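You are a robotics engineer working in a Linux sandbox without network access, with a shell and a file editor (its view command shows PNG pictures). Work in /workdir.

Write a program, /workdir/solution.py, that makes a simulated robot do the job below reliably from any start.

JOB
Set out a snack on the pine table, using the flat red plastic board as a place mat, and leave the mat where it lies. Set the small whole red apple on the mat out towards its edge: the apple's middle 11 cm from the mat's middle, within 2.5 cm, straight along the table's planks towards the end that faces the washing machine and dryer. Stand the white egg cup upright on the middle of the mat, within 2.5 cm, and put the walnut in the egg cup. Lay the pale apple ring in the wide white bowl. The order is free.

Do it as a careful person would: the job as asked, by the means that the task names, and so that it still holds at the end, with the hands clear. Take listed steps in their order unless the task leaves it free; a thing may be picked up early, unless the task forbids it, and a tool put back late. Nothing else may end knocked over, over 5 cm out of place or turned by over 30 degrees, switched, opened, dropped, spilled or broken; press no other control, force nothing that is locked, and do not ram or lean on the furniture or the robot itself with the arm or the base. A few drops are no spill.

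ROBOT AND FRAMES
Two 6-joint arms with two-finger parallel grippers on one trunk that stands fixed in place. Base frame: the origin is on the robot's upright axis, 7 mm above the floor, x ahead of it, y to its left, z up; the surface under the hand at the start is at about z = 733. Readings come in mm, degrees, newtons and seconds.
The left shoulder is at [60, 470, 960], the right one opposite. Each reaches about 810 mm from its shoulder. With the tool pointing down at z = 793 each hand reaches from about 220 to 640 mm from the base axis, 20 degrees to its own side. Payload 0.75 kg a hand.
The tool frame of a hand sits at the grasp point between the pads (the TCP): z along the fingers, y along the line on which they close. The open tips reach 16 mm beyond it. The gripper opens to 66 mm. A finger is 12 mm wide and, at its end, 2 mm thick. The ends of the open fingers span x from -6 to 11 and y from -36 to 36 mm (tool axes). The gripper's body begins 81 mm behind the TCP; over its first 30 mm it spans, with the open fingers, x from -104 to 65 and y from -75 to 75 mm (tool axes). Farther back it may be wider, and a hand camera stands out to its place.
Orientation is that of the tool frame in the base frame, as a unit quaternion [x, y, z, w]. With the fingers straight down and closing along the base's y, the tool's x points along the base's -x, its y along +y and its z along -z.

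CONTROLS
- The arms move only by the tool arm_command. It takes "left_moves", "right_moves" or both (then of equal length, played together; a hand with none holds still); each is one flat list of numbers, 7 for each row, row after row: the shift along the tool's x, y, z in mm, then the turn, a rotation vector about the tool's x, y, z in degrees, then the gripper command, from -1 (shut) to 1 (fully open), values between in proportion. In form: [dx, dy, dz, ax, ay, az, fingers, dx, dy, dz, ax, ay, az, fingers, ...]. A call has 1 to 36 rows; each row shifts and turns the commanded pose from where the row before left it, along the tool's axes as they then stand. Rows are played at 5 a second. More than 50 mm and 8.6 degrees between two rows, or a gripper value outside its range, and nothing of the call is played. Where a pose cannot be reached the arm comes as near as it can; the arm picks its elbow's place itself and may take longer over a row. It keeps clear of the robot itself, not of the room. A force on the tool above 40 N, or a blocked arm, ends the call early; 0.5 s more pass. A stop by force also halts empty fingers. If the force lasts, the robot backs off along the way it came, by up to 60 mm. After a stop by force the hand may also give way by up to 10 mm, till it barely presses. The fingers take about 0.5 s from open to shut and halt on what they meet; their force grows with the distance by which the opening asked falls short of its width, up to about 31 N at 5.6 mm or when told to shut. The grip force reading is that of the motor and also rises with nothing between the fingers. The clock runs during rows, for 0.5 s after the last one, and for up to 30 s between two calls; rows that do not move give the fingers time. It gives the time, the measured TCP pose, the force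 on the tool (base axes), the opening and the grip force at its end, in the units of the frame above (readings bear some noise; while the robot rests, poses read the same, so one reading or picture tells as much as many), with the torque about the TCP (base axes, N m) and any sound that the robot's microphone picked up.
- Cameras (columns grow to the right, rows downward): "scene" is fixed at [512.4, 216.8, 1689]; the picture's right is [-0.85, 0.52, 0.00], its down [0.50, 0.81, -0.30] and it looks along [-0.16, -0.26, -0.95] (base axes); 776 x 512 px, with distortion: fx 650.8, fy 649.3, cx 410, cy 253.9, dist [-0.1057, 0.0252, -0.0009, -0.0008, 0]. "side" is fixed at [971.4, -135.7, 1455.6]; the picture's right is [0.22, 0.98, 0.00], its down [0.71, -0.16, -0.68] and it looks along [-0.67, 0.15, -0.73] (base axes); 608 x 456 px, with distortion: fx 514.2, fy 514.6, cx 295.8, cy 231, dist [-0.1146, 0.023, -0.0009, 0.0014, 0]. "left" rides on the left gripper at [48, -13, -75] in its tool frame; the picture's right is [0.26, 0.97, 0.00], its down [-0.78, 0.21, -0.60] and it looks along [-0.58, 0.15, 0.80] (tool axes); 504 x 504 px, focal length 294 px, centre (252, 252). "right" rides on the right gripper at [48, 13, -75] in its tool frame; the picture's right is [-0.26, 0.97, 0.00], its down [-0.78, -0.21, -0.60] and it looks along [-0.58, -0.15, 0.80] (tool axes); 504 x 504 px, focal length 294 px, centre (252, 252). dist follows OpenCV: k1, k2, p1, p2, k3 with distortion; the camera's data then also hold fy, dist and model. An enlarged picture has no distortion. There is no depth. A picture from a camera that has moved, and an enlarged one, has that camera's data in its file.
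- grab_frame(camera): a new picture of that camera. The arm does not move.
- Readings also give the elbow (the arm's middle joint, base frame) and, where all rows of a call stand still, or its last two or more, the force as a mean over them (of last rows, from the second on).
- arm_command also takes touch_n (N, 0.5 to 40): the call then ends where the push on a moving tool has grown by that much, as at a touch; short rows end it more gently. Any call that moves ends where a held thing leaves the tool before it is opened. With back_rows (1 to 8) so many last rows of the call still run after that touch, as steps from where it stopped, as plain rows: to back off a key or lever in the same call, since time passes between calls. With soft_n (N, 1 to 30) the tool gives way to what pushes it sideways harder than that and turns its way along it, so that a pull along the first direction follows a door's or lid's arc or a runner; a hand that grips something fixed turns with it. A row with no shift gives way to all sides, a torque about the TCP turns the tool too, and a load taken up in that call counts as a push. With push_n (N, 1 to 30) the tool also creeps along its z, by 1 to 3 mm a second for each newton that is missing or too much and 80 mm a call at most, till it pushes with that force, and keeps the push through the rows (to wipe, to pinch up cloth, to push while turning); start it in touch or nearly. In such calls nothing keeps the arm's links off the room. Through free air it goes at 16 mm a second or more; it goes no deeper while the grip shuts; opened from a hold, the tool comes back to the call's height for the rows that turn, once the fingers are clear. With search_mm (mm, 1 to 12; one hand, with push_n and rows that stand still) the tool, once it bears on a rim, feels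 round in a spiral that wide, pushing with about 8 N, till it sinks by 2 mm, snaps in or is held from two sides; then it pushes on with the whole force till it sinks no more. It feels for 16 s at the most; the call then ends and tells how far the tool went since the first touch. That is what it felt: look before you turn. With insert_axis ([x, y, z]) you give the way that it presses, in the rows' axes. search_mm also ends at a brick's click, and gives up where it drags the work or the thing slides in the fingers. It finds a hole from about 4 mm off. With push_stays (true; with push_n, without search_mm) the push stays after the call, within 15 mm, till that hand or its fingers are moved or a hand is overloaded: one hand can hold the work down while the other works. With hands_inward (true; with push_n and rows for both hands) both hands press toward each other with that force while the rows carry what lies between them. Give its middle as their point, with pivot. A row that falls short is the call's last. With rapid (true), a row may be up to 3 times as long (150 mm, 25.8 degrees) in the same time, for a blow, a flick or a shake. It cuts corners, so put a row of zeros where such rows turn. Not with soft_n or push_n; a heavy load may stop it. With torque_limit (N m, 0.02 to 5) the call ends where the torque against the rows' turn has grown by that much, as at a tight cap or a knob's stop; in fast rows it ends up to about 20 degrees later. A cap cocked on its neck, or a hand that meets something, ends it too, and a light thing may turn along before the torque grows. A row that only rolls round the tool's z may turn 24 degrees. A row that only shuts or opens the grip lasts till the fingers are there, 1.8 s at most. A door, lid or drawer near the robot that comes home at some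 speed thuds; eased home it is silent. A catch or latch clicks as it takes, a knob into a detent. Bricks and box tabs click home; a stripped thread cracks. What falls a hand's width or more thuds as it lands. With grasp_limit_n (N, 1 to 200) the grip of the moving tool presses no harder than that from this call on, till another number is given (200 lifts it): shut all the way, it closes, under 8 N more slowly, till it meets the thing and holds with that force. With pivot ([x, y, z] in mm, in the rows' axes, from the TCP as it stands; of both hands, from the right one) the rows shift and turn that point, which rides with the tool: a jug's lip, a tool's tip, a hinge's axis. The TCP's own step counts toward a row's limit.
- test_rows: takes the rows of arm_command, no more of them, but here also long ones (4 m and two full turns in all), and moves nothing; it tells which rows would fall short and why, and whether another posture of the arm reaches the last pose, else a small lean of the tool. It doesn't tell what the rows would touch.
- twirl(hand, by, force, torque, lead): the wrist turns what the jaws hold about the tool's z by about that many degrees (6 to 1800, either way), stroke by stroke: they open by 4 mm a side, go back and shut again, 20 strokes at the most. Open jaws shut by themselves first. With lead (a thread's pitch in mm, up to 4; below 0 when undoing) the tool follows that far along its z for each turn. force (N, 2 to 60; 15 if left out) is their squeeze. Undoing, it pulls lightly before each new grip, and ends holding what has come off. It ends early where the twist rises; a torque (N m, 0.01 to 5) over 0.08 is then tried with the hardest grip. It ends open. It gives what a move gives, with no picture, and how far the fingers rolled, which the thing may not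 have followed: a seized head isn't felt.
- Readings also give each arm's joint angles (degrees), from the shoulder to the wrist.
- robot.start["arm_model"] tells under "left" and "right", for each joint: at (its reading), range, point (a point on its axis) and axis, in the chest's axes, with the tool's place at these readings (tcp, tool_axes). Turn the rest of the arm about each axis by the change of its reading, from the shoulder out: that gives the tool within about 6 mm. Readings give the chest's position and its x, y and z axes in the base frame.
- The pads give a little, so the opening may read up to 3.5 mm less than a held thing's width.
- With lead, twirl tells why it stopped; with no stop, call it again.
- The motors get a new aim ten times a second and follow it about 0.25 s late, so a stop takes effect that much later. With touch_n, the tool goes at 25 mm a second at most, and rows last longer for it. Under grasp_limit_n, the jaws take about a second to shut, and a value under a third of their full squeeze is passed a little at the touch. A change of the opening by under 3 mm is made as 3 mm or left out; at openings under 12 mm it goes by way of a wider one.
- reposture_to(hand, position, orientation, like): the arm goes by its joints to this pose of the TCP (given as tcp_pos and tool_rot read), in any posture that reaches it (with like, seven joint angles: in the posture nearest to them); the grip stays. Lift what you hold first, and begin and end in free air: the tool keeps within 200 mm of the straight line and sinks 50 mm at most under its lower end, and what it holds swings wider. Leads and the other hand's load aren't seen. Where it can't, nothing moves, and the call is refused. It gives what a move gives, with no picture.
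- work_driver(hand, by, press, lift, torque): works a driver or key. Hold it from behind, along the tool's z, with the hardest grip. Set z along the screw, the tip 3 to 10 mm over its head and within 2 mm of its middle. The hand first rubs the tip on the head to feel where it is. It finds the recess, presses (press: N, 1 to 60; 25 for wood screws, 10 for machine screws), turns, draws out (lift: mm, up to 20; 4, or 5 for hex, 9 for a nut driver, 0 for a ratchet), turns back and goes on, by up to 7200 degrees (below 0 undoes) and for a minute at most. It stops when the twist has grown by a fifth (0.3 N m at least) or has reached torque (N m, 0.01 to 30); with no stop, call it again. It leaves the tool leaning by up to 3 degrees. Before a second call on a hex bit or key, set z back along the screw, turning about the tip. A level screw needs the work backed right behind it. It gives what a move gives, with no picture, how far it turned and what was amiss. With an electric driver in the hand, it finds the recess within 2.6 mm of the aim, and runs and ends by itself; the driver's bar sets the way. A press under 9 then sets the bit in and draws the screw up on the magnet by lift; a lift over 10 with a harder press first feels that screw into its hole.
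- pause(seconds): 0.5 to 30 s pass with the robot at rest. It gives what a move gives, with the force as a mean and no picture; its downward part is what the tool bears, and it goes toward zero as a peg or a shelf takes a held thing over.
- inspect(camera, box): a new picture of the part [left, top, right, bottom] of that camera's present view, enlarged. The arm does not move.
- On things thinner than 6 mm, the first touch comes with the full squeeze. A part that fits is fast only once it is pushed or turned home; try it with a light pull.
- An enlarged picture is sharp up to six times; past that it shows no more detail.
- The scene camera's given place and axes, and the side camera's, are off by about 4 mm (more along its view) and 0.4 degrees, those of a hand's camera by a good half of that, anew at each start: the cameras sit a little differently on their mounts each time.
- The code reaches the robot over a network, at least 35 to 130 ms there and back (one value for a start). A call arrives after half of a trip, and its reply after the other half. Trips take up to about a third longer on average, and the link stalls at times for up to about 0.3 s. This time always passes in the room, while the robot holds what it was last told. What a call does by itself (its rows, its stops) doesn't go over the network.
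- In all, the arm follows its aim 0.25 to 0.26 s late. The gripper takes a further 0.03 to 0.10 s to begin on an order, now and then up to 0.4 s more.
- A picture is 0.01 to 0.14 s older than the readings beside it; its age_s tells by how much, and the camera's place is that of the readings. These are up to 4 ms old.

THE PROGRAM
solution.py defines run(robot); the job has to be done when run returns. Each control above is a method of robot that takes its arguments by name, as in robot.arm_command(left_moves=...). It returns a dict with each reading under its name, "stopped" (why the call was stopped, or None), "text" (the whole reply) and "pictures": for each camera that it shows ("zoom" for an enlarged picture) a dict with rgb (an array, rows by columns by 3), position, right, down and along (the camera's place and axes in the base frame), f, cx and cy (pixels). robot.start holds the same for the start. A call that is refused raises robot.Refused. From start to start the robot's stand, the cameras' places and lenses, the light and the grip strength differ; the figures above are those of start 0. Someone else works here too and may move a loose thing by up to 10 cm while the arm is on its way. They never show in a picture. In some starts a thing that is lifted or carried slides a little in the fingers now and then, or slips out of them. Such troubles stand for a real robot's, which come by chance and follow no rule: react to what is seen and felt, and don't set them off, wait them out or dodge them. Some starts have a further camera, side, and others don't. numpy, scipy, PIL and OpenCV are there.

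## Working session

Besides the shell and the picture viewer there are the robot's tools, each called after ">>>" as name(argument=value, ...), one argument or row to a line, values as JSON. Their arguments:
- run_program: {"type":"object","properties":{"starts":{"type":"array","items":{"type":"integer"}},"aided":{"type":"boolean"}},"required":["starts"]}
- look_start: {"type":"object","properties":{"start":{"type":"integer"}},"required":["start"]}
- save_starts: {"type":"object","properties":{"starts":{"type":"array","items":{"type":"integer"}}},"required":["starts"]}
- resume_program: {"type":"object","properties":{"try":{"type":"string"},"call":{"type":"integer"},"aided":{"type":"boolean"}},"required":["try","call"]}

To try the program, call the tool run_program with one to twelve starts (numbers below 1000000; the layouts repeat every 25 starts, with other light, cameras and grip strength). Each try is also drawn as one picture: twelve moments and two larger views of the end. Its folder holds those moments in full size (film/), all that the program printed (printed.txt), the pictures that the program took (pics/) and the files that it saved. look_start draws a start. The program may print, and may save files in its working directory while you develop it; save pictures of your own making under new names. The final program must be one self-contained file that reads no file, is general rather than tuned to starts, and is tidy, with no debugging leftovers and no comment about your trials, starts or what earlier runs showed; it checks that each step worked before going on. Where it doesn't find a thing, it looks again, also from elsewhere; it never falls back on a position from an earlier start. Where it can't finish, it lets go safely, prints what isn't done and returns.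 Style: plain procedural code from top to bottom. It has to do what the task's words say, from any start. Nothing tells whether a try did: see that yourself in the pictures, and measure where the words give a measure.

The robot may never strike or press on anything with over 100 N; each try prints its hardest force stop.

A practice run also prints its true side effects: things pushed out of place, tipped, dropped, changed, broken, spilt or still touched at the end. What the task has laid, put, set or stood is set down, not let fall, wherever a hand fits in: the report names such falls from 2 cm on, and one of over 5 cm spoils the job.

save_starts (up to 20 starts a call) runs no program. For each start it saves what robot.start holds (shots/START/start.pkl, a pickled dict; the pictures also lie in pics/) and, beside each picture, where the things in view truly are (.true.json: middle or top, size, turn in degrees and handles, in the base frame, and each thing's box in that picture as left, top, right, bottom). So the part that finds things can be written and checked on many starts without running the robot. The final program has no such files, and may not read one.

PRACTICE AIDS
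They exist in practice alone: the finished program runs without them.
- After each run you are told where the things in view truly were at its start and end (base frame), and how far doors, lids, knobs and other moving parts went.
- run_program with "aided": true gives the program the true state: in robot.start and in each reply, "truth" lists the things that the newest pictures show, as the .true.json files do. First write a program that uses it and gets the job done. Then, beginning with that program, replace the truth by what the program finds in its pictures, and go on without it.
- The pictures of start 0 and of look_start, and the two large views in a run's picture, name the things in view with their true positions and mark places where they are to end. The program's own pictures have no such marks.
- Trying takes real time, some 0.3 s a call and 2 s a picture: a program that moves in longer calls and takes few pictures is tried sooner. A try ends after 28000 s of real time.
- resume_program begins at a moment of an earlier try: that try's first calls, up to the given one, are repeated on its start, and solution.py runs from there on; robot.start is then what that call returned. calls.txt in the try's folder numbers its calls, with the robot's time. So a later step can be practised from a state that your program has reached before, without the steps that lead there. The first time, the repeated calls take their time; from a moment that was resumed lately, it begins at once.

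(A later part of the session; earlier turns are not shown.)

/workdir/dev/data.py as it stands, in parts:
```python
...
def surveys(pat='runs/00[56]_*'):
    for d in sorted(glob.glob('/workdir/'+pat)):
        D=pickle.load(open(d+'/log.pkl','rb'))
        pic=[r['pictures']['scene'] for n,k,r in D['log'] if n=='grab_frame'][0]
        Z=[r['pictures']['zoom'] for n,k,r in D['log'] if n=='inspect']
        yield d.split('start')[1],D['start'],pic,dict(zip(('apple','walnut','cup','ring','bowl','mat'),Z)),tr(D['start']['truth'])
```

```bash
cd /workdir && ls . src dev runs && cat src/0_head.py src/1_geom.py src/2_mat.py
```

```text
.:
dev
pics
runs
shots
solution.py
src
start0

dev:
data.py
explore_base.py
fingers.py
kin.py
lib.py
m_left.png
m_scene.png
m_side.png
montage.py
rec.py
reg.py
v.png
v2.png

runs:
002_start0
003_start0
003_start2
003_start4
003_start9
004_start12
004_start4
004_start9
005_start1
005_start10
005_start11
005_start12
005_start13
005_start14
005_start29
005_start3
005_start5
005_start6
005_start7
005_start8
006_start25
006_start34
006_start39

src:
0_head.py
1_geom.py
2_mat.py
2_outline.py
4_arm.py
5_eye.py
"""Set out a snack: apple and egg cup on the red mat, walnut in the cup, apple ring in the bowl.

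The scene camera finds the things. Close to a thing, the hand camera is matched to the scene
camera's view of the table, which gives the hand's true pose, and the thing is measured again.
The table is surveyed after every transfer, and whatever is not in its place is done (again).
Lengths are in mm and angles in degrees.
"""
import cv2
import numpy as np
from scipy.spatial.transform import Rotation

HANDS = ('left', 'right')
EX, EY, EZ = np.eye(3)

# The robot.
OPEN = 66.0                              # widest opening
TIP = np.array([2.5, 0.0, 16.0])         # midway between the fingertips, tool frame
WRIST = 200.0                            # from the wrist to the TCP
REACH = (215.0, 578.0)                   # usable distances of the wrist from the shoulder
DECK_FRONT, DECK_SIDE, DECK_TOP = 197.0, 612.0, 835.0   # the plate that carries the arms
ROUGH_TABLE = 740.0                      # first guess of the table's height, measured later

# Rough sizes of the things; the widths are measured.
MAT_SIDES, MAT_THICKNESS = np.array([260.0, 330.0]), 12.0
RADIUS = dict(bowl=74.0, cup=25.0, ring=31.0, apple=24.0, walnut=17.8)
HEIGHT = dict(bowl=46.0, cup=62.0, ring=6.0, apple=46.0, walnut=33.0)
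HOLE_SHARE = 0.29                        # the ring's hole against its width
BALLS = ('apple', 'walnut')              # their outline is round from every side

# Ranges of brightness, redness and paleness against the pine (see `tones`).
TONES = dict(bowl=((-0.2, 1.0), (-0.7, -0.1), (0.3, 1.6)),
             cup=((-1.0, 0.7), (-0.7, 0.05), (0.0, 1.6)),
             ring=((-0.3, 1.0), (-0.7, -0.1), (0.2, 1.4)),
             apple=((-0.7, 0.3), (0.03, 0.6), (-0.7, 0.15)),
             walnut=((-1.0, 0.3), (-0.25, 0.08), (-0.1, 0.5)))


class Setback(Exception):
    """A step did not work; the table has to be looked at again."""


# ---------------------------------------------------------------- geometry and cameras

def unit(v):
    return v / np.linalg.norm(v)


def turn(vector):
    return Rotation.from_rotvec(vector, degrees=True).as_matrix()


def turn_vector(matrix):
    return Rotation.from_matrix(matrix).as_rotvec(degrees=True)


def apart(a, b):
    """Level distance between points."""
    return np.linalg.norm((a - b)[..., :2], axis=-1)


def at_height(point, z):
    return np.array([point[0], point[1], z])


def axes_of(pic):
    return np.array([pic['right'], pic['down'], pic['along']])


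def shifted(pic, rotation, pivot, shift):
    """The picture with its camera turned about a pivot and then shifted."""
    right, down, along = axes_of(pic) @ rotation.T
    position = pivot + rotation @ (pic['position'] - pivot) + shift
    return dict(pic, position=position, right=right, down=down, along=along)


def project(pic, points):
    """Pixel (column, row) of each point."""
    local = (points - pic['position']) @ axes_of(pic).T
    depth = np.maximum(local[..., 2], 1.0)
    x, y = local[..., 0] / depth, local[..., 1] / depth
    if pic.get('dist') is not None:
        k1, k2, p1, p2, k3 = pic['dist']
        r = np.minimum(x * x + y * y, 2.0)
        gain = 1 + r * (k1 + r * (k2 + r * k3))
        x, y = (x * gain + 2 * p1 * x * y + p2 * (r + 2 * x * x),
                y * gain + 2 * p2 * x * y + p1 * (r + 2 * y * y))
    return np.stack([pic['f'] * x + pic['cx'], pic.get('fy', pic['f']) * y + pic['cy']], -1) - 0.5


def along_ray(eye, point, z):
    """Where the line of sight through a point meets the level z."""
    return eye + (point - eye) * (z - eye[2]) / (point[2] - eye[2])


def blur(image, sigma):
    return cv2.GaussianBlur(image.astype(np.float32), (0, 0), sigma)


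def shrink(mask, size):
    return cv2.erode(mask.astype(np.uint8), np.ones((size, size), np.uint8)) > 0


def sample(image, pixels):
    """Values of an image at a two-dimensional array of pixels; zero outside it."""
    return cv2.remap(image.astype(np.float32), np.clip(pixels, -9, 9999).astype(np.float32),
                     None, cv2.INTER_LINEAR)


def square(centre, half, step, across=EX, down=EY):
    """A square grid of points in a plane."""
    ticks = step * np.arange(-int(half / step), int(half / step) + 1)
    return centre + ticks[None, :, None] * across + ticks[:, None, None] * down


def rectify(pic, points):
    """The picture's colours at a grid of points, and which of the points it shows."""
    pixels = project(pic, points)
    middle = len(points) // 2
    stride = np.linalg.norm(pixels[middle, middle] - pixels[middle - 1, middle - 1])
    rgb = sample(blur(pic['rgb'], np.clip(0.3 * stride, 0.3, 4.0)), pixels)
    shown = sample(pic.get('clear', np.ones(pic['rgb'].shape[:2])), pixels) > 0.99
    return rgb, shown


def grab(robot, camera):
    return robot.grab_frame(camera=camera)['pictures'][camera]


def close_up(robot, camera, pic, point, half):
    """An enlarged picture of what lies within `half` of a point."""
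    rows, columns = pic['rgb'].shape[:2]
    span = half * pic['f'] / ((point - pic['position']) @ pic['along'])
    middle = np.clip(project(pic, point), 0, [columns, rows])
    box = np.r_[np.maximum(middle - span, 0), np.minimum(middle + span, [columns, rows])]
    return robot.inspect(camera=camera, box=[int(v) for v in box])['pictures']['zoom']


# ---------------------------------------------------------------- the mat and the planks

def tones(rgb):
    """Brightness, redness and paleness, as logarithms, which the light shifts but hardly scales."""
    red, green, blue = np.moveaxis(np.log(rgb + 15), -1, 0)
    return np.stack([(red + green) / 2, red - green, blue - (red + green) / 2], -1)


def mat_coordinates(mat, points):
    return (points - mat['centre'])[..., :2] @ mat['axes'].T


def beyond_mat(mat, points):
    """How far points lie outside the mat's edge; negative on the mat."""
    return (np.abs(mat_coordinates(mat, points)) - mat['half']).max(-1)


def rough_mat(pic, top):
    """The red patch that is most like a rectangle of the mat's size."""
    step = 4.0
    points = square(np.array([400, 0, top]), 1100, step)
    rgb, shown = rectify(pic, points)
    redness = blur(tones(rgb)[..., 1], 1)
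    best, least = None, 0.45
    for level in np.arange(0.2, 1.3, 0.04):
        mask = ((redness > level) & shown).astype(np.uint8)
        mask = cv2.morphologyEx(mask, cv2.MORPH_OPEN,
                                cv2.getStructuringElement(cv2.MORPH_ELLIPSE, (15, 15)))
        for outline in cv2.findContours(mask, cv2.RETR_EXTERNAL, cv2.CHAIN_APPROX_SIMPLE)[0]:
            middle, sides, angle = cv2.minAreaRect(outline)
            if min(sides) * step < 150:
                continue
            misfit = (np.abs(np.log(np.sort(sides) * step / MAT_SIDES)).sum()
                      + 1 - cv2.contourArea(outline) / np.prod(sides))
            if misfit < least:
                least = misfit
                best = dict(centre=points[0, 0] + step * np.r_[middle, 0],
                            axes=turn(angle * EZ)[:2, :2].T, half=np.array(sides) * step / 2)
    return best


def find_mat(pic, table):
    """The mat's top face: its centre, the directions of its sides and their half lengths."""
    mat = rough_mat(pic, table + MAT_THICKNESS)
    if mat is None:
        return None
    across = np.arange(-30, 30.1, 0.5)
    for _ in range(2):
        sides, slopes = np.zeros((2, 2)), []
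        for k, (i, sign) in enumerate([(0, -1), (0, 1), (1, -1), (1, 1)]):
            out = np.r_[sign * mat['axes'][i], 0]
            along = np.linspace(-0.9, 0.9, 41) * mat['half'][1 - i]
            points = (mat['centre'] + (mat['half'][i] + across)[None, :, None] * out
                      + along[:, None, None] * np.cross(EZ, out))
            redness = cv2.GaussianBlur(tones(rectify(pic, points)[0])[..., 1], (13, 1), 2.5)
            edge = across[np.gradient(redness, axis=1).argmin(1)]
            slopes += list((edge[20:] - edge[:-20]) / (along[20] - along[0]))
            sides[i, k % 2] = sign * (mat['half'][i] + np.median(edge))
        mat = dict(centre=mat['centre'] + np.r_[sides.mean(1) @ mat['axes'], 0],
                   axes=mat['axes'] @ turn(np.degrees(np.median(slopes)) * EZ)[:2, :2],
                   half=(sides[:, 1] - sides[:, 0]) / 2)
    return mat


def plank_direction(pic, mat, table):
    """Along the grain, towards the table's far end, beyond which the washer and dryer stand."""
    points = square(at_height(mat['centre'], table), 340, 2.0)
    rgb, shown = rectify(pic, points)
    tone = tones(rgb)
    wood = shrink(shown & (blur(tone[..., 2], 1) < -0.25) & (beyond_mat(mat, points) > 15), 11)
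    wood &= apart(points, mat['centre']) < 340
    grain = np.clip(tone[..., 0] - blur(tone[..., 0], 3), -0.03, 0.03)[wood]
    grain, spots = grain - grain.mean(), points[wood] - mat['centre']
    directions = [turn(angle * EZ) @ EX for angle in np.arange(-89.5, 90)]
    streaks = [np.sum(np.bincount((spots @ np.cross(EZ, d) / 4 + 90).astype(int), grain) ** 2)
               for d in directions]
    return directions[int(np.argmax(streaks))]
```

```bash
cd /workdir && cat src/2_outline.py src/4_arm.py
```

```text
# ---------------------------------------------------------------- round outlines

def edge_field(rgb, shown, sigma):
    """Edge directions as doubled angles (complex), of length near one on any distinct edge."""
    tone = blur(tones(rgb) * [1, 2.5, 1.2], sigma)
    slopes = np.gradient(tone, axis=1) + 1j * np.gradient(tone, axis=0)
    inside = shrink(shown, 2 * int(2 * sigma) + 1)
    energy = ((np.abs(slopes) ** 2).sum(-1) * inside).astype(np.float32)
    noise = np.percentile(energy[inside], 40) if inside.any() else 1.0
    strongest = cv2.dilate(energy, np.ones((2 * int(1.2 * sigma + 0.5) + 1,) * 2, np.uint8))
    return (slopes ** 2).sum(-1) * inside / (strongest + 4 * noise + (0.015 / sigma) ** 2), inside


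def outline_score(field, inside, kind, radius, oval=0j):
    """For every pixel, how well a thing's outline round it follows the edges: 1 at best.

    `oval` stretches the circle; its angle is twice that of the long axis.
    """
    ticks = np.arange(-int(1.1 * radius) - 1, int(1.1 * radius) + 2)
    spokes = ticks[None, :] + 1j * ticks[:, None]
    facing = np.exp(2j * np.angle(spokes))
    stretch = 1 + (facing * np.conj(oval)).real
    circles = dict(cup=((1, 0.5), (0.89, 0.5)), ring=((1, 0.6), (HOLE_SHARE, 0.4)))
    band = 0
    for share, weight in circles.get(kind, ((1, 1),)):
        line = np.maximum(0, 1 - np.abs(np.abs(spokes) - share * radius * stretch))
        band = band + weight * line / line.sum()
    parts = [cv2.filter2D(image.astype(np.float32), -1, kernel, borderType=cv2.BORDER_CONSTANT)
             for image, kernel in ((field.real, band * facing.real),
                                   (field.imag, band * facing.imag), (inside, band))]
    return (parts[0] + parts[1]) / (0.3 + 0.7 * np.maximum(parts[2], 0.5))


def fit_outline(pic, kind, guess, radii, slack, step=0.6):
    """The best outline of a thing within `slack` of a guess.

    A ball is fitted across the line of sight through its centre, a rim in its level plane.
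    """
    across, down = EX, EY
    if kind in BALLS:
        sight = unit(guess - pic['position'])
        across = unit(np.cross(pic['down'], sight))
        down = np.cross(sight, across)
    points = square(guess, max(radii) + slack + 8, step, across, down)
    rgb, shown = rectify(pic, points)
    field, inside = edge_field(rgb, shown, 2.0 if kind in BALLS else 1.2)
    near = np.linalg.norm(points - guess, axis=-1) <= slack
    ovals = [0j] + list(0.075 * np.exp(2j * np.pi * np.arange(6) / 6)) * (kind == 'walnut')
    best = dict(kind=kind, score=-1.0)
    for radius in radii:
        for oval in ovals:
            scores = np.where(near, outline_score(field, inside, kind, radius / step, oval), -0.9)
            if scores.max() > best['score']:
                long_axis = np.sqrt(oval).real * across + np.sqrt(oval).imag * down
                best.update(score=scores.max(), centre=points.reshape(-1, 3)[scores.argmax()],
                            radius=radius, long_axis=long_axis)
    distance = np.linalg.norm(points - best['centre'], axis=-1) / best['radius']
    body = shown & (distance > 0.4) & (distance < 0.9)
    tone = tones(rgb[body]) if body.any() else np.zeros((1, 3))
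    best['tone'] = np.median(tone, 0)
    best['shading'] = np.median(np.abs(tone[:, 0] - best['tone'][0]))
    return best


def colour_misfit(kind, tone):
    """How far a tone, taken against the wood's, lies outside what a thing may show."""
    low, high = np.array(TONES[kind]).T
    return (np.maximum(low - tone, 0) + np.maximum(tone - high, 0)) @ [1.0, 3.0, 2.0]


def likely_radii(kind, count):
    spread = 0.14 if kind == 'apple' else 0.09
    return RADIUS[kind] * np.linspace(1 - spread, 1 + spread, count)


def candidates(pic, kind, world, allowed, count):
    """The most promising places for a thing in a picture of the table, the best first."""
    step = 1.5
    level = world['table'] + HEIGHT[kind] * (0.5 if kind in BALLS else 1)
    points = square(at_height(world['mat']['centre'], level), 450, step)
    rgb, shown = rectify(pic, points)
    field, inside = edge_field(rgb, shown, 1.1)
    scores = np.max([outline_score(field, inside, kind, radius / step)
                     for radius in likely_radii(kind, 9 if kind == 'bowl' else 5)], 0)
    distance = np.linalg.norm(square(np.zeros(3), RADIUS[kind], step), axis=-1) / RADIUS[kind]
    body = ((distance > 0.4) & (distance < 0.85)).astype(np.float32)
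    tone = cv2.filter2D(tones(rgb), -1, body / body.sum()) - wood_tone(pic, world)
    scores = np.where(shown & allowed(points), scores - colour_misfit(kind, tone), -9)
    found = []
    while len(found) < count and scores.max() > 0.12:
        found.append((points.reshape(-1, 3)[scores.argmax()], scores.max()))
        scores[apart(points, found[-1][0]) < 0.8 * RADIUS[kind]] = -9
    return found


def wood_tone(pic, world):
    """The tone of the table round the mat."""
    points = square(at_height(world['mat']['centre'], world['table']), 300, 5.0)
    rgb, shown = rectify(pic, points)
    outside = beyond_mat(world['mat'], points)
    wood = shown & (outside > 15) & (outside < 120) & (rgb[..., 0] > 1.25 * rgb[..., 2] + 10)
    return np.median(tones(rgb[wood]), 0) if wood.any() else np.zeros(3)


# ---------------------------------------------------------------- moving an arm

def forward(arm, joints):
    """TCP position, tool axes and Jacobian (per degree) at these joint angles."""
    model = arm['model']
    axes, shift, lines = np.eye(3), arm['chest'], []
    for axis, point, change in zip(model['axis'], model['point'], joints - model['at']):
        lines.append((axes @ axis, axes @ point + shift))
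        step = turn(axis * change)
        shift = shift + axes @ (point - step @ point)
        axes = axes @ step
    tcp = axes @ model['tcp'] + shift
    directions, points = np.array(lines).transpose(1, 0, 2)
    jacobian = np.c_[np.radians(np.cross(directions, tcp - points)), directions].T
    return tcp, axes @ model['tool_axes'].T, jacobian


def inverse(arm, position, axes, joints):
    """Joint angles for a tool pose, found from the given ones."""
    for _ in range(40):
        tcp, now, jacobian = forward(arm, joints)
        error = np.r_[position - tcp, turn_vector(axes @ now.T)]
        if np.abs(error).max() < 0.02:
            break
        step = np.linalg.solve(jacobian.T @ jacobian + 1e-4 * np.eye(7), jacobian.T @ error)
        joints = joints + step * min(1.0, 20 / np.abs(step).max())
    return joints


def new_arm(start, hand):
    model = {key: np.array(value, float) for key, value in start['arm_model'][hand].items()}
    model['tool_axes'] = Rotation.from_matrix(model['tool_axes']).as_matrix()
    chest = np.array(start['chest position'])
    arm = dict(hand=hand, model=model, chest=chest, shoulder=chest + model['point'][1],
               opening=OPEN, parked=False, calibrated=False, mount=None, twist=np.zeros(3),
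               offset=np.zeros(3))
    read(arm, start)
    arm['aim'] = (arm['tcp'], model['tool_axes'].T)
    return arm


def read(arm, reply):
    hand = arm['hand']
    arm['tcp'] = np.array(reply[hand + '_tcp_pos'], float)
    arm['axes'] = Rotation.from_quat(reply[hand + '_tool_rot']).as_matrix()
    arm['joints'] = inverse(arm, arm['tcp'], arm['axes'], np.array(reply[hand + '_joint angles']))
    arm['width'] = reply[hand + '_gripper_width']


def bearing(arm, point):
    """Direction of a point from the arm's shoulder."""
    return np.degrees(np.arctan2(point[1] - arm['shoulder'][1], point[0] - arm['shoulder'][0]))


def tool_axes(yaw, pitch):
    """Fingers pointing down, then raised by `pitch` towards the direction `yaw`."""
    return turn(yaw * EZ) @ np.diag([-1.0, 1.0, -1.0]) @ turn(-pitch * EY)


def play(robot, arm, aims, opening=None, **options):
    """Command a list of poses, one row each."""
    if opening is not None:
        arm['opening'] = float(np.clip(opening, 0, OPEN))
    for first in range(0, len(aims), 36):
        rows = []
        position, axes = arm['aim']
        for new_position, new_axes in aims[first:first + 36]:
            rows += [*(axes.T @ (new_position - position)), *turn_vector(axes.T @ new_axes),
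                     2 * arm['opening'] / OPEN - 1]
            position, axes = new_position, new_axes
        try:
            reply = robot.arm_command(**{arm['hand'] + '_moves': [float(v) for v in rows]},
                                      **options)
        except robot.Refused as refusal:
            raise Setback(f'a move was refused: {refusal}')
        read(arm, reply)
        arm['aim'] = (position, axes)
        if reply['stopped'] or 'out of reach' in reply['text']:
            arm['aim'] = (arm['tcp'], arm['axes'])
            raise Setback(reply['stopped'] or 'a pose was out of reach')


def friction_leads(arm, tcp):
    """How far each joint's aim must lie behind or ahead of it before it starts to move."""
    load = apart(tcp, arm['shoulder']) / 500
    behind = np.array([-0.12, -0.3 - 1.2 * load, 0, -0.25, 0, -0.35, 0])
    ahead = np.array([0.12, 0.9 - 0.6 * load, 0, 0.65, 0, -0.1, 0])
    return behind, ahead


def follow(robot, arm, path, opening=None, **options):
    """Lead the sticky joints through a list of joint angles."""
    before = arm['joints']
    lead = inverse(arm, *arm['aim'], before) - before
    aims = []
    for joints in path:
        step = joints - before
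        behind, ahead = friction_leads(arm, forward(arm, joints)[0])
        needed = np.where(step > 0, ahead, behind)
        lead += (needed - lead) * np.minimum(np.abs(step) / 25, 1)
        lead = np.where((np.abs(step) > 0.01) & ((needed - lead) * step > 0), needed, lead)
        if not aims:
            aims.append(forward(arm, before + lead)[:2])
        aims.append(forward(arm, joints + lead)[:2])
        before = joints
    play(robot, arm, aims + aims[-1:], opening, **options)


def glide(robot, arm, poses, speed=22.0, opening=None, **options):
    """Move in straight lines through poses as the arm reads them; `speed` is in mm a row."""
    position, axes, path = arm['tcp'], arm['axes'], [arm['joints']]
    for goal, goal_axes in poses:
        swing = turn_vector(goal_axes @ axes.T)
        count = int(max(np.linalg.norm(goal - position) / speed, np.linalg.norm(swing) / 4.2)) + 2
        for share in (1 - np.cos(np.linspace(0, np.pi, count + 1)[1:])) / 2:
            point, frame = position + share * (goal - position), turn(share * swing) @ axes
            wrist = point - WRIST * frame[:, 2] - arm['shoulder']
            point = point - unit(wrist) * max(0.0, np.linalg.norm(wrist) - REACH[1] - 12)
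            path.append(inverse(arm, point, frame, path[-1]))
        position, axes = goal, goal_axes
    arm['parked'] = False
    follow(robot, arm, path[1:], opening, **options)


def settle(robot, arm, position, axes, tolerance=1.0):
    """Trim the fingertips onto a pose, mainly with the joints that stick least."""
    weights = np.array([1, 1, 1, 0.5, 0.5, 0.3])
    reluctance = np.diag([0.1, 6.0, 1.0, 0.6, 0.1, 0.03, 0.1])
    for _ in range(7):
        error = np.r_[position + axes @ TIP - arm['tcp'] - arm['axes'] @ TIP,
                      turn_vector(axes @ arm['axes'].T)]
        if np.linalg.norm(error[:3] * [1, 1, 0.8]) < tolerance:
            break
        jacobian = forward(arm, arm['joints'])[2] * weights[:, None]
        if abs(error[2]) < tolerance:
            jacobian[:, 1] = 0
        step = np.linalg.solve(jacobian.T @ jacobian + reluctance, jacobian.T @ (error * weights))
        step[np.abs(step) < 0.04] = 0
        follow(robot, arm, [arm['joints'] + step / 2, arm['joints'] + step])


def park(robot, arm):
    """Fold the arm over the robot's own deck, out of the scene camera's way."""
    if arm['parked']:
        return
    yaw = -72 * np.sign(arm['shoulder'][1])
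    home = at_height(arm['shoulder'] + turn(yaw * EZ) @ (230 * EX), 1020)
    now = bearing(arm, arm['tcp'])
    drawn_in = at_height(arm['shoulder'] + turn(now * EZ) @ (300 * EX), 1020)
    glide(robot, arm, [(drawn_in, tool_axes(now, 0)), (home, tool_axes(yaw, 0))], 28)
    arm['parked'] = True
```

```bash
cd /workdir && cat src/5_eye.py dev/data.py dev/rec.py dev/montage.py
```

```text
# ---------------------------------------------------------------- where the hand truly is

def finger_section(width, side, z):
    """The corners of a finger's cross-section at z, tool frame; the fingers are wedges."""
    back = min(TIP[2] - z, 56)
    return [[TIP[0] + sign * (4.75 + 0.36 * back), side * (width / 2 + out), z]
            for sign in (-1, 1) for out in (0, 3 + 0.4 * back)]


def measure_mount(arm, pic):
    """The hand camera's shift on its mount (tool frame), from the outline of the fingertips."""
    brightness = blur(np.log(pic['rgb'][..., 0] + 15.0), 1.2)
    slopes = np.dstack(np.gradient(brightness)[::-1])
    edges = [([12.5, 13.05, -9], [7.0, 3.5, 14.8]), ([5.3, 0, 16], [-0.4, 0, 16]),
             ([-2.7, 0.1, 14.8], [-11.3, 2.5, -9])]
    points, normals = [], []
    for side in (-1, 1):
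        for ends in edges:
            line = (np.linspace(*ends, 10) + arm['width'] / 2 * EY) * [1, side, 1]
            line = arm['tcp'] + line @ arm['axes'].T
            course = unit(project(pic, line[-1]) - project(pic, line[0]))
            points += list(line)
            normals += [side * np.array([-course[1], course[0]])] * len(line)
    mount = np.zeros(3)
    for reach, step in ((9, 0.75), (1.5, 0.15)):
        ticks = np.arange(-reach, reach + 0.01, step)
        trials = mount + np.stack(np.meshgrid(ticks, ticks, ticks), -1).reshape(-1, 3)
        pixels = project(pic, np.array(points) - (trials @ arm['axes'].T)[:, None])
        scores = np.tanh((sample(slopes, pixels) * normals).sum(-1) / 0.3).mean(1)
        mount = trials[scores.argmax()]
    return mount if scores.max() > 0.3 else None


def hand_picture(arm, pic):
    """A hand camera's picture with its mount corrected and its fingers masked."""
    if arm['mount'] is None:
        arm['mount'] = measure_mount(arm, pic)
    if arm['mount'] is not None:
        pic = dict(pic, position=pic['position'] + arm['axes'] @ arm['mount'])
    fingers = [np.concatenate([finger_section(arm['width'], side, z) for z in (16, -40, -62)])
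               for side in (-1, 1)]
    return without(pic, [arm['tcp'] + finger @ arm['axes'].T for finger in fingers])


def without(pic, solids):
    """The picture with the convex solids, given by their corners, masked out."""
    clear = np.array(pic.get('clear', np.ones(pic['rgb'].shape[:2])), np.uint8)
    for corners in solids:
        corners = corners[(corners - pic['position']) @ pic['along'] > 5]
        if len(corners) > 2:
            hull = cv2.convexHull(np.round(project(pic, corners)).astype(np.int32))
            cv2.fillConvexPoly(clear, hull, 0)
    return dict(pic, clear=shrink(clear, 3))


def drum(thing, margin):
    """Corners of an upright cylinder round a thing."""
    angles = np.linspace(0, 2 * np.pi, 16, endpoint=False)
    hoop = (thing['radius'] + margin) * np.c_[np.cos(angles), np.sin(angles), 0 * angles]
    return np.concatenate([at_height(thing['centre'], thing[z]) + hoop for z in ('foot', 'top')])


def texture(rgb, mask, sigma):
    """The pattern of about that scale, at an even contrast."""
    def smooth(image, width):
        return blur(image * mask[..., None], width) / (blur(mask, width)[..., None] + 1e-4)

    tone = tones(rgb)[..., :2]
    pattern = smooth(tone, sigma) - smooth(tone, 3 * sigma)
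    return pattern / np.sqrt(smooth(pattern ** 2, 5 * sigma) + 0.012 ** 2) * mask[..., None]


def match_table(pic, world, pivot, error, spread):
    """Refine a hand's error (shift, turn) till its picture of the table fits the scene picture.

    `spread` is the error's expected range. Gives the error and the pictures' correlation.
    """
    things = [thing for thing in world['things'].values() if thing['kind'] != 'ring']
    reference = without(world['picture'], [drum(thing, 3) for thing in things])
    rise = pic['position'][2] - world['table']
    ahead = unit(at_height(pic['along'], 0))
    centre = at_height(pic['position'], world['table']) + ahead * (110 + 0.2 * rise)
    half, expected, likeness = 140 + 0.3 * rise, error, 0.0
    for cells, sigma, rounds in ((30, 1.6, 6), (55, 1.4, 5), (100, 1.2, 5)):
        step = half / cells
        points = square(centre, half, step)
        points[..., 2] += MAT_THICKNESS * (beyond_mat(world['mat'], points) < 2)
        if 'ring' in world['things']:
            ring = world['things']['ring']
            points[apart(points, ring['centre']) < ring['radius'] + 2, 2] = ring['top']
        wanted, known = rectify(reference, points)
        known &= shrink(wanted[..., 0] > 1.05 * wanted[..., 2] + 10, 3)
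        known &= (apart(points, centre) < half) & (beyond_mat(world['mat'], points) < 215)
        for _ in range(rounds):
            view = shifted(pic, turn(error[3:]), pivot, error[:3])
            seen, shown = rectify(without(view, [drum(thing, 2 * step) for thing in things]), points)
            mask = known & shrink(shown & (seen[..., 2] < 240), 3)
            inner = shrink(mask, 3)
            if inner.sum() < 150:
                return expected, 0.0
            old, new = texture(wanted, mask, sigma), texture(seen, mask, sigma)
            rays = (points[inner] - view['position'])[:, None]
            by_y, by_x = [slope[inner] / step for slope in np.gradient((old + new) / 2, axis=(0, 1))]
            by_z = -(by_x * rays[..., 0] + by_y * rays[..., 1]) / rays[..., 2]
            by_shift = np.stack([by_x, by_y, by_z], -1)
            by_turn = np.radians(np.cross((points[inner] - pivot - error[:3])[:, None], by_shift))
            jacobian = np.concatenate([by_shift, by_turn], -1).reshape(-1, 6)
            old, new = old[inner].ravel(), new[inner].ravel()
            weighted = jacobian.T / (1 + ((new - old) / 0.7) ** 2) / 150
            error = error + 1.3 * np.linalg.solve(
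                weighted @ jacobian + np.diag(spread ** -2.0),
                weighted @ (new - old) + (expected - error) / spread ** 2)
            likeness = old @ new / (np.linalg.norm(old) * np.linalg.norm(new) + 1e-9)
    return error, likeness


def calibrate(arm, pic, world):
    """Update how far the hand truly lies from its readings; tells whether that worked."""
    waist = turn(bearing(arm, arm['tcp']) * EZ)
    known = np.r_[arm['offset'], waist @ arm['twist']]
    error, likeness = known, 0.0
    if arm['calibrated']:
        error, likeness = match_table(pic, world, arm['tcp'], known, np.repeat([3.0, 1.0], 3))
    if likeness < 0.55:
        nudges = [np.zeros(3)] + [3 * sign * axis for axis in (EX, EY, EZ) for sign in (-1, 1)]
        for nudge in nudges:
            error, likeness = match_table(pic, world, arm['tcp'], known + np.r_[0, 0, 0, nudge],
                                          np.repeat([12.0, 4.0], 3))
            if likeness >= 0.55:
                break
    if likeness < 0.55 or np.linalg.norm(error[:3]) > 35 or np.linalg.norm(error[3:]) > 12:
        return False
    arm.update(offset=error[:3], twist=waist.T @ error[3:], calibrated=True)
    return True


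def hand_twist(arm, point):
    """The turn from the hand's read axes to its true ones, with the hand at that point."""
    return turn(turn(bearing(arm, point) * EZ) @ arm['twist'])


def as_read(arm, position, axes):
    """The readings at which the hand truly has this pose."""
    return position - arm['offset'], hand_twist(arm, position).T @ axes


def true_pose(arm):
    return arm['tcp'] + arm['offset'], hand_twist(arm, arm['tcp']) @ arm['axes']


import sys,os,pickle,glob; sys.path.insert(0,'/workdir/dev')
os.system('cat /workdir/src/*.py > /workdir/dev/lib.py')
from lib import *
from montage import grid,save
np.set_printoptions(precision=2,suppress=True,linewidth=200)
NM={'apple':'apple','walnut':'walnut','egg cup':'cup','apple ring':'ring','bowl':'bowl','plastic board':'mat'}
def tr(l): return {NM[o['name']]:o for o in l if 'centre' in o and o['name'] in NM}
def surveys(pat='runs/00[56]_*'):
    for d in sorted(glob.glob('/workdir/'+pat)):
        D=pickle.load(open(d+'/log.pkl','rb'))
        pic=[r['pictures']['scene'] for n,k,r in D['log'] if n=='grab_frame'][0]
        Z=[r['pictures']['zoom'] for n,k,r in D['log'] if n=='inspect']
        yield d.split('start')[1],D['start'],pic,dict(zip(('apple','walnut','cup','ring','bowl','mat'),Z)),tr(D['start']['truth'])

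import pickle as _pk
_LOG=[]
class _Rec:
    def __init__(s,r): s._r=r; s.start=r.start; s.Refused=r.Refused
    def __getattr__(s,n):
        f=getattr(s._r,n)
        def g(**k):
            r=f(**k); _LOG.append((n,k,r)); return r
        return g
_run=run
def run(robot):
    try: _run(_Rec(robot))
    finally: _pk.dump(dict(start=robot.start,log=_LOG),open('log.pkl','wb'))
import pickle,numpy as np,cv2,sys
def load(i): return pickle.load(open(f'/workdir/shots/{i}/start.pkl','rb'))
def grid(ims,cols,w,h):
    rows=(len(ims)+cols-1)//cols
    G=np.zeros((rows*h,cols*w,3),np.uint8)
    for k,(lab,im) in enumerate(ims):
        s=min(w/im.shape[1],h/im.shape[0])
        r=cv2.resize(im,None,fx=s,fy=s,interpolation=cv2.INTER_AREA if s<1 else cv2.INTER_CUBIC)[:h,:w]
        r=np.ascontiguousarray(r)
        cv2.putText(r,str(lab),(4,16),0,0.55,(0,255,0),2)
        G[(k//cols)*h:(k//cols)*h+r.shape[0],(k%cols)*w:(k%cols)*w+r.shape[1]]=r
    return G
def save(p,im): cv2.imwrite(p,im[:,:,::-1])
if __name__=='__main__':
    S=[load(i) for i in range(15)]
    for i,s in enumerate(S):
        print(i,list(s['pictures']),s['left_tcp_pos'],s['left_tool_rot'],s['right_tcp_pos'],s['right_tool_rot'],s['chest position'])
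        for c in ('scene','side'):
            if c in s['pictures']:
                p=s['pictures'][c]; print('     ',c,p['position'],p['along'],p['f'],p['rgb'].shape,p.get('model'))
    save('dev/m_scene.png',grid([(i,s['pictures']['scene']['rgb']) for i,s in enumerate(S)],4,500,370))
    save('dev/m_left.png',grid([(i,s['pictures']['left']['rgb']) for i,s in enumerate(S)],5,380,380))
    save('dev/m_side.png',grid([(i,s['pictures']['side']['rgb']) for i,s in enumerate(S) if 'side' in s['pictures']],4,500,370))
```

View /workdir/start0/pics/000_scene.png

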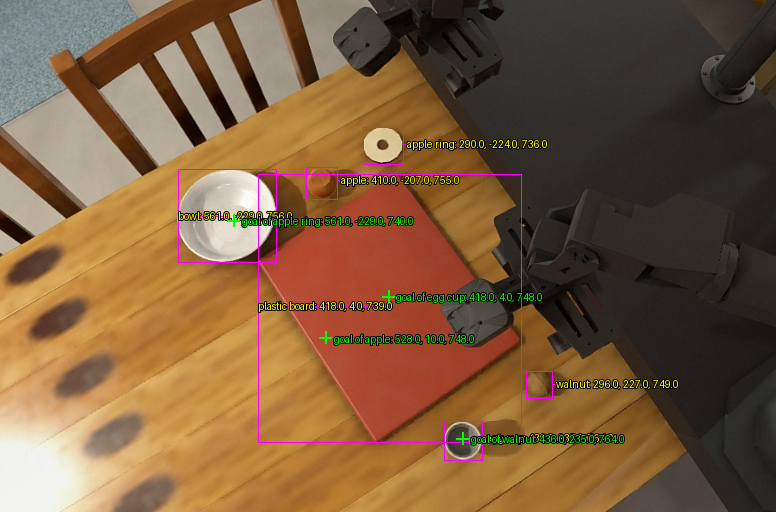

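View /workdir/start0/pics/000_side.png

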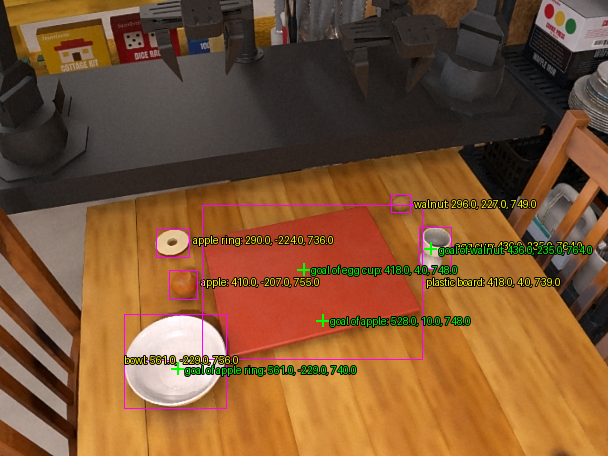

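```bash
cd /workdir && python3 -c "
import sys; sys.path.insert(0,'dev')
from data import *
for n,s,pic,Z,T in surveys():
    print(n,' '.join(f\"{k}:{np.round(v['centre']).astype(int).tolist()}\" for k,v in T.items()), pic['position'].round())
print(s['truth'])
"; cat runs/006_start25/calls.txt | head; ls runs/006_start25 runs/006_start25/*
```

```text
1 apple:[385, -215, 773] mat:[408, -5, 754] cup:[441, 225, 779] walnut:[301, 226, 765] ring:[265, -223, 751] bowl:[535, -246, 772] [ 580.  229. 1683.]
10 apple:[387, 391, 768] mat:[423, 599, 749] cup:[471, 826, 774] walnut:[331, 837, 759] ring:[266, 390, 746] bowl:[534, 350, 766] [ 433.  300. 2168.]
11 apple:[399, -196, 763] mat:[417, 14, 745] cup:[445, 245, 770] walnut:[305, 243, 755] ring:[279, -207, 742] bowl:[549, -224, 762] [ 474.  150. 1720.]
12 apple:[496, 372, 761] mat:[537, 579, 745] cup:[591, 804, 770] walnut:[451, 819, 756] ring:[376, 374, 742] bowl:[642, 327, 763] [ 836.  351. 1757.]
13 apple:[516, 410, 770] mat:[512, 621, 753] cup:[516, 853, 778] walnut:[377, 837, 763] ring:[398, 386, 750] bowl:[668, 397, 770] [ 666.  432. 1822.]
14 apple:[376, -348, 768] mat:[387, -137, 751] cup:[407, 94, 776] walnut:[268, 88, 761] ring:[256, -362, 748] bowl:[527, -371, 768] [ 326. -498. 2052.]
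29 apple:[479, 435, 755] mat:[507, 644, 740] cup:[546, 872, 765] walnut:[406, 878, 750] ring:[358, 430, 737] bowl:[627, 399, 757] [ 441.  686. 1806.]
3 apple:[402, -205, 765] mat:[397, 6, 747] cup:[400, 238, 772] walnut:[261, 222, 758] ring:[284, -229, 744] bowl:[555, -217, 765] [ 568. -189. 1691.]
5 apple:[463, 340, 765] mat:[498, 548, 747] cup:[544, 775, 772] walnut:[405, 785, 757] ring:[342, 339, 744] bowl:[610, 299, 764] [ 670.  382. 1764.]
6 apple:[378, -227, 768] mat:[390, -16, 752] cup:[411, 215, 777] walnut:[271, 210, 763] ring:[258, -241, 749] bowl:[529, -251, 770] [ 251. -152. 1734.]
7 apple:[390, -247, 760] mat:[402, -37, 742] cup:[423, 194, 767] walnut:[283, 189, 753] ring:[271, -262, 739] bowl:[541, -272, 759] [ 393. -148. 2085.]
8 apple:[418, -214, 758] mat:[417, -3, 743] cup:[423, 229, 768] walnut:[284, 215, 753] ring:[299, -236, 740] bowl:[570, -229, 760] [ 580.  -77. 2067.]
25 apple:[410, -207, 755] mat:[418, 4, 739] cup:[436, 235, 764] walnut:[296, 228, 749] ring:[290, -223, 736] bowl:[561, -229, 756] [ 584.  336. 2011.]
34 apple:[446, 343, 761] mat:[484, 551, 742] cup:[534, 777, 767] walnut:[395, 789, 753] ring:[326, 344, 739] bowl:[593, 300, 760] [ 365.  210. 2130.]
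39 apple:[375, -348, 768] mat:[387, -137, 751] cup:[407, 94, 776] walnut:[268, 88, 761] ring:[256, -363, 748] bowl:[527, -372, 768] [ 184.   81. 2089.]
[{'name': 'apple', 'centre': [375.0, -348.0, 768.0], 'size': [51.0, 51.0, 46.0], 'yaw': -88.0, 'tilt': 0, 'foot_top_z': [745.0, 791.0]}, {'name': 'plastic board', 'centre': [387.0, -137.0, 751.0], 'size': [330.0, 260.0, 12.0], 'yaw': -88.0, 'tilt': 0, 'foot_top_z': [745.0, 757.0]}, {'name': 'egg cup', 'centre': [407.0, 94.0, 776.0], 'size': [50.0, 50.0, 62.0], 'yaw': -88.0, 'tilt': 0, 'foot_top_z': [745.0, 807.0]}, {'name': 'walnut', 'centre': [268.0, 88.0, 761.0], 'size': [39.0, 35.0, 33.0], 'yaw': -88.0, 'tilt': 0, 'foot_top_z': [745.0, 778.0]}, {'name': 'egg cup', 'top': [407.0, 94.0, 776.0], 'size': [26.0, 26.0], 'yaw': -88.0}, {'name': 'apple ring', 'centre': [256.0, -363.0, 748.0], 'size': [64.0, 61.0, 6.0], 'yaw': -88.0, 'tilt': 0, 'foot_top_z': [745.0, 751.0]}, {'name': 'white bowl', 'top': [527.0, -372.0, 752.0], 'size': [66.0, 66.0], 'yaw': -88.0}, {'name': 'bowl', 'centre': [527.0, -372.0, 768.0], 'size': [150.0, 146.0, 47.0], 'yaw': -88.0, 'tilt': 0, 'foot_top_z': [745.0, 791.0]}]
1 5.0 s arm_command
2 10.0 s arm_command
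3 10.0 s grab_frame
4 10.1 s inspect
5 10.1 s inspect
6 10.2 s inspect
7 10.2 s inspect
8 10.3 s inspect
9 10.4 s inspect
10 13.5 s arm_command
runs/006_start25/calls.txt
runs/006_start25/film.png
runs/006_start25/log.pkl
runs/006_start25/m.txt
runs/006_start25/printed.txt
runs/006_start25/solution.py

runs/006_start25:
calls.txt
film
film.png
log.pkl
m.txt
pics
printed.txt
solution.py

runs/006_start25/film:
00_0s.png
01_10s.png
02_16s.png
03_27s.png
04_32s.png
05_44s.png
06_49s.png
07_59s.png
08_67s.png
09_78s.png
10_85s.png
11_93s.png

runs/006_start25/pics:
000_left.json
000_left.png
000_right.json
000_right.png
000_scene.json
000_scene.png
000_side.json
000_side.png
004_scene.json
004_scene.png
005_zoom.json
005_zoom.png
006_zoom.json
006_zoom.png
007_zoom.json
007_zoom.png
008_zoom.json
008_zoom.png
009_zoom.json
009_zoom.png
010_zoom.json
010_zoom.png
```

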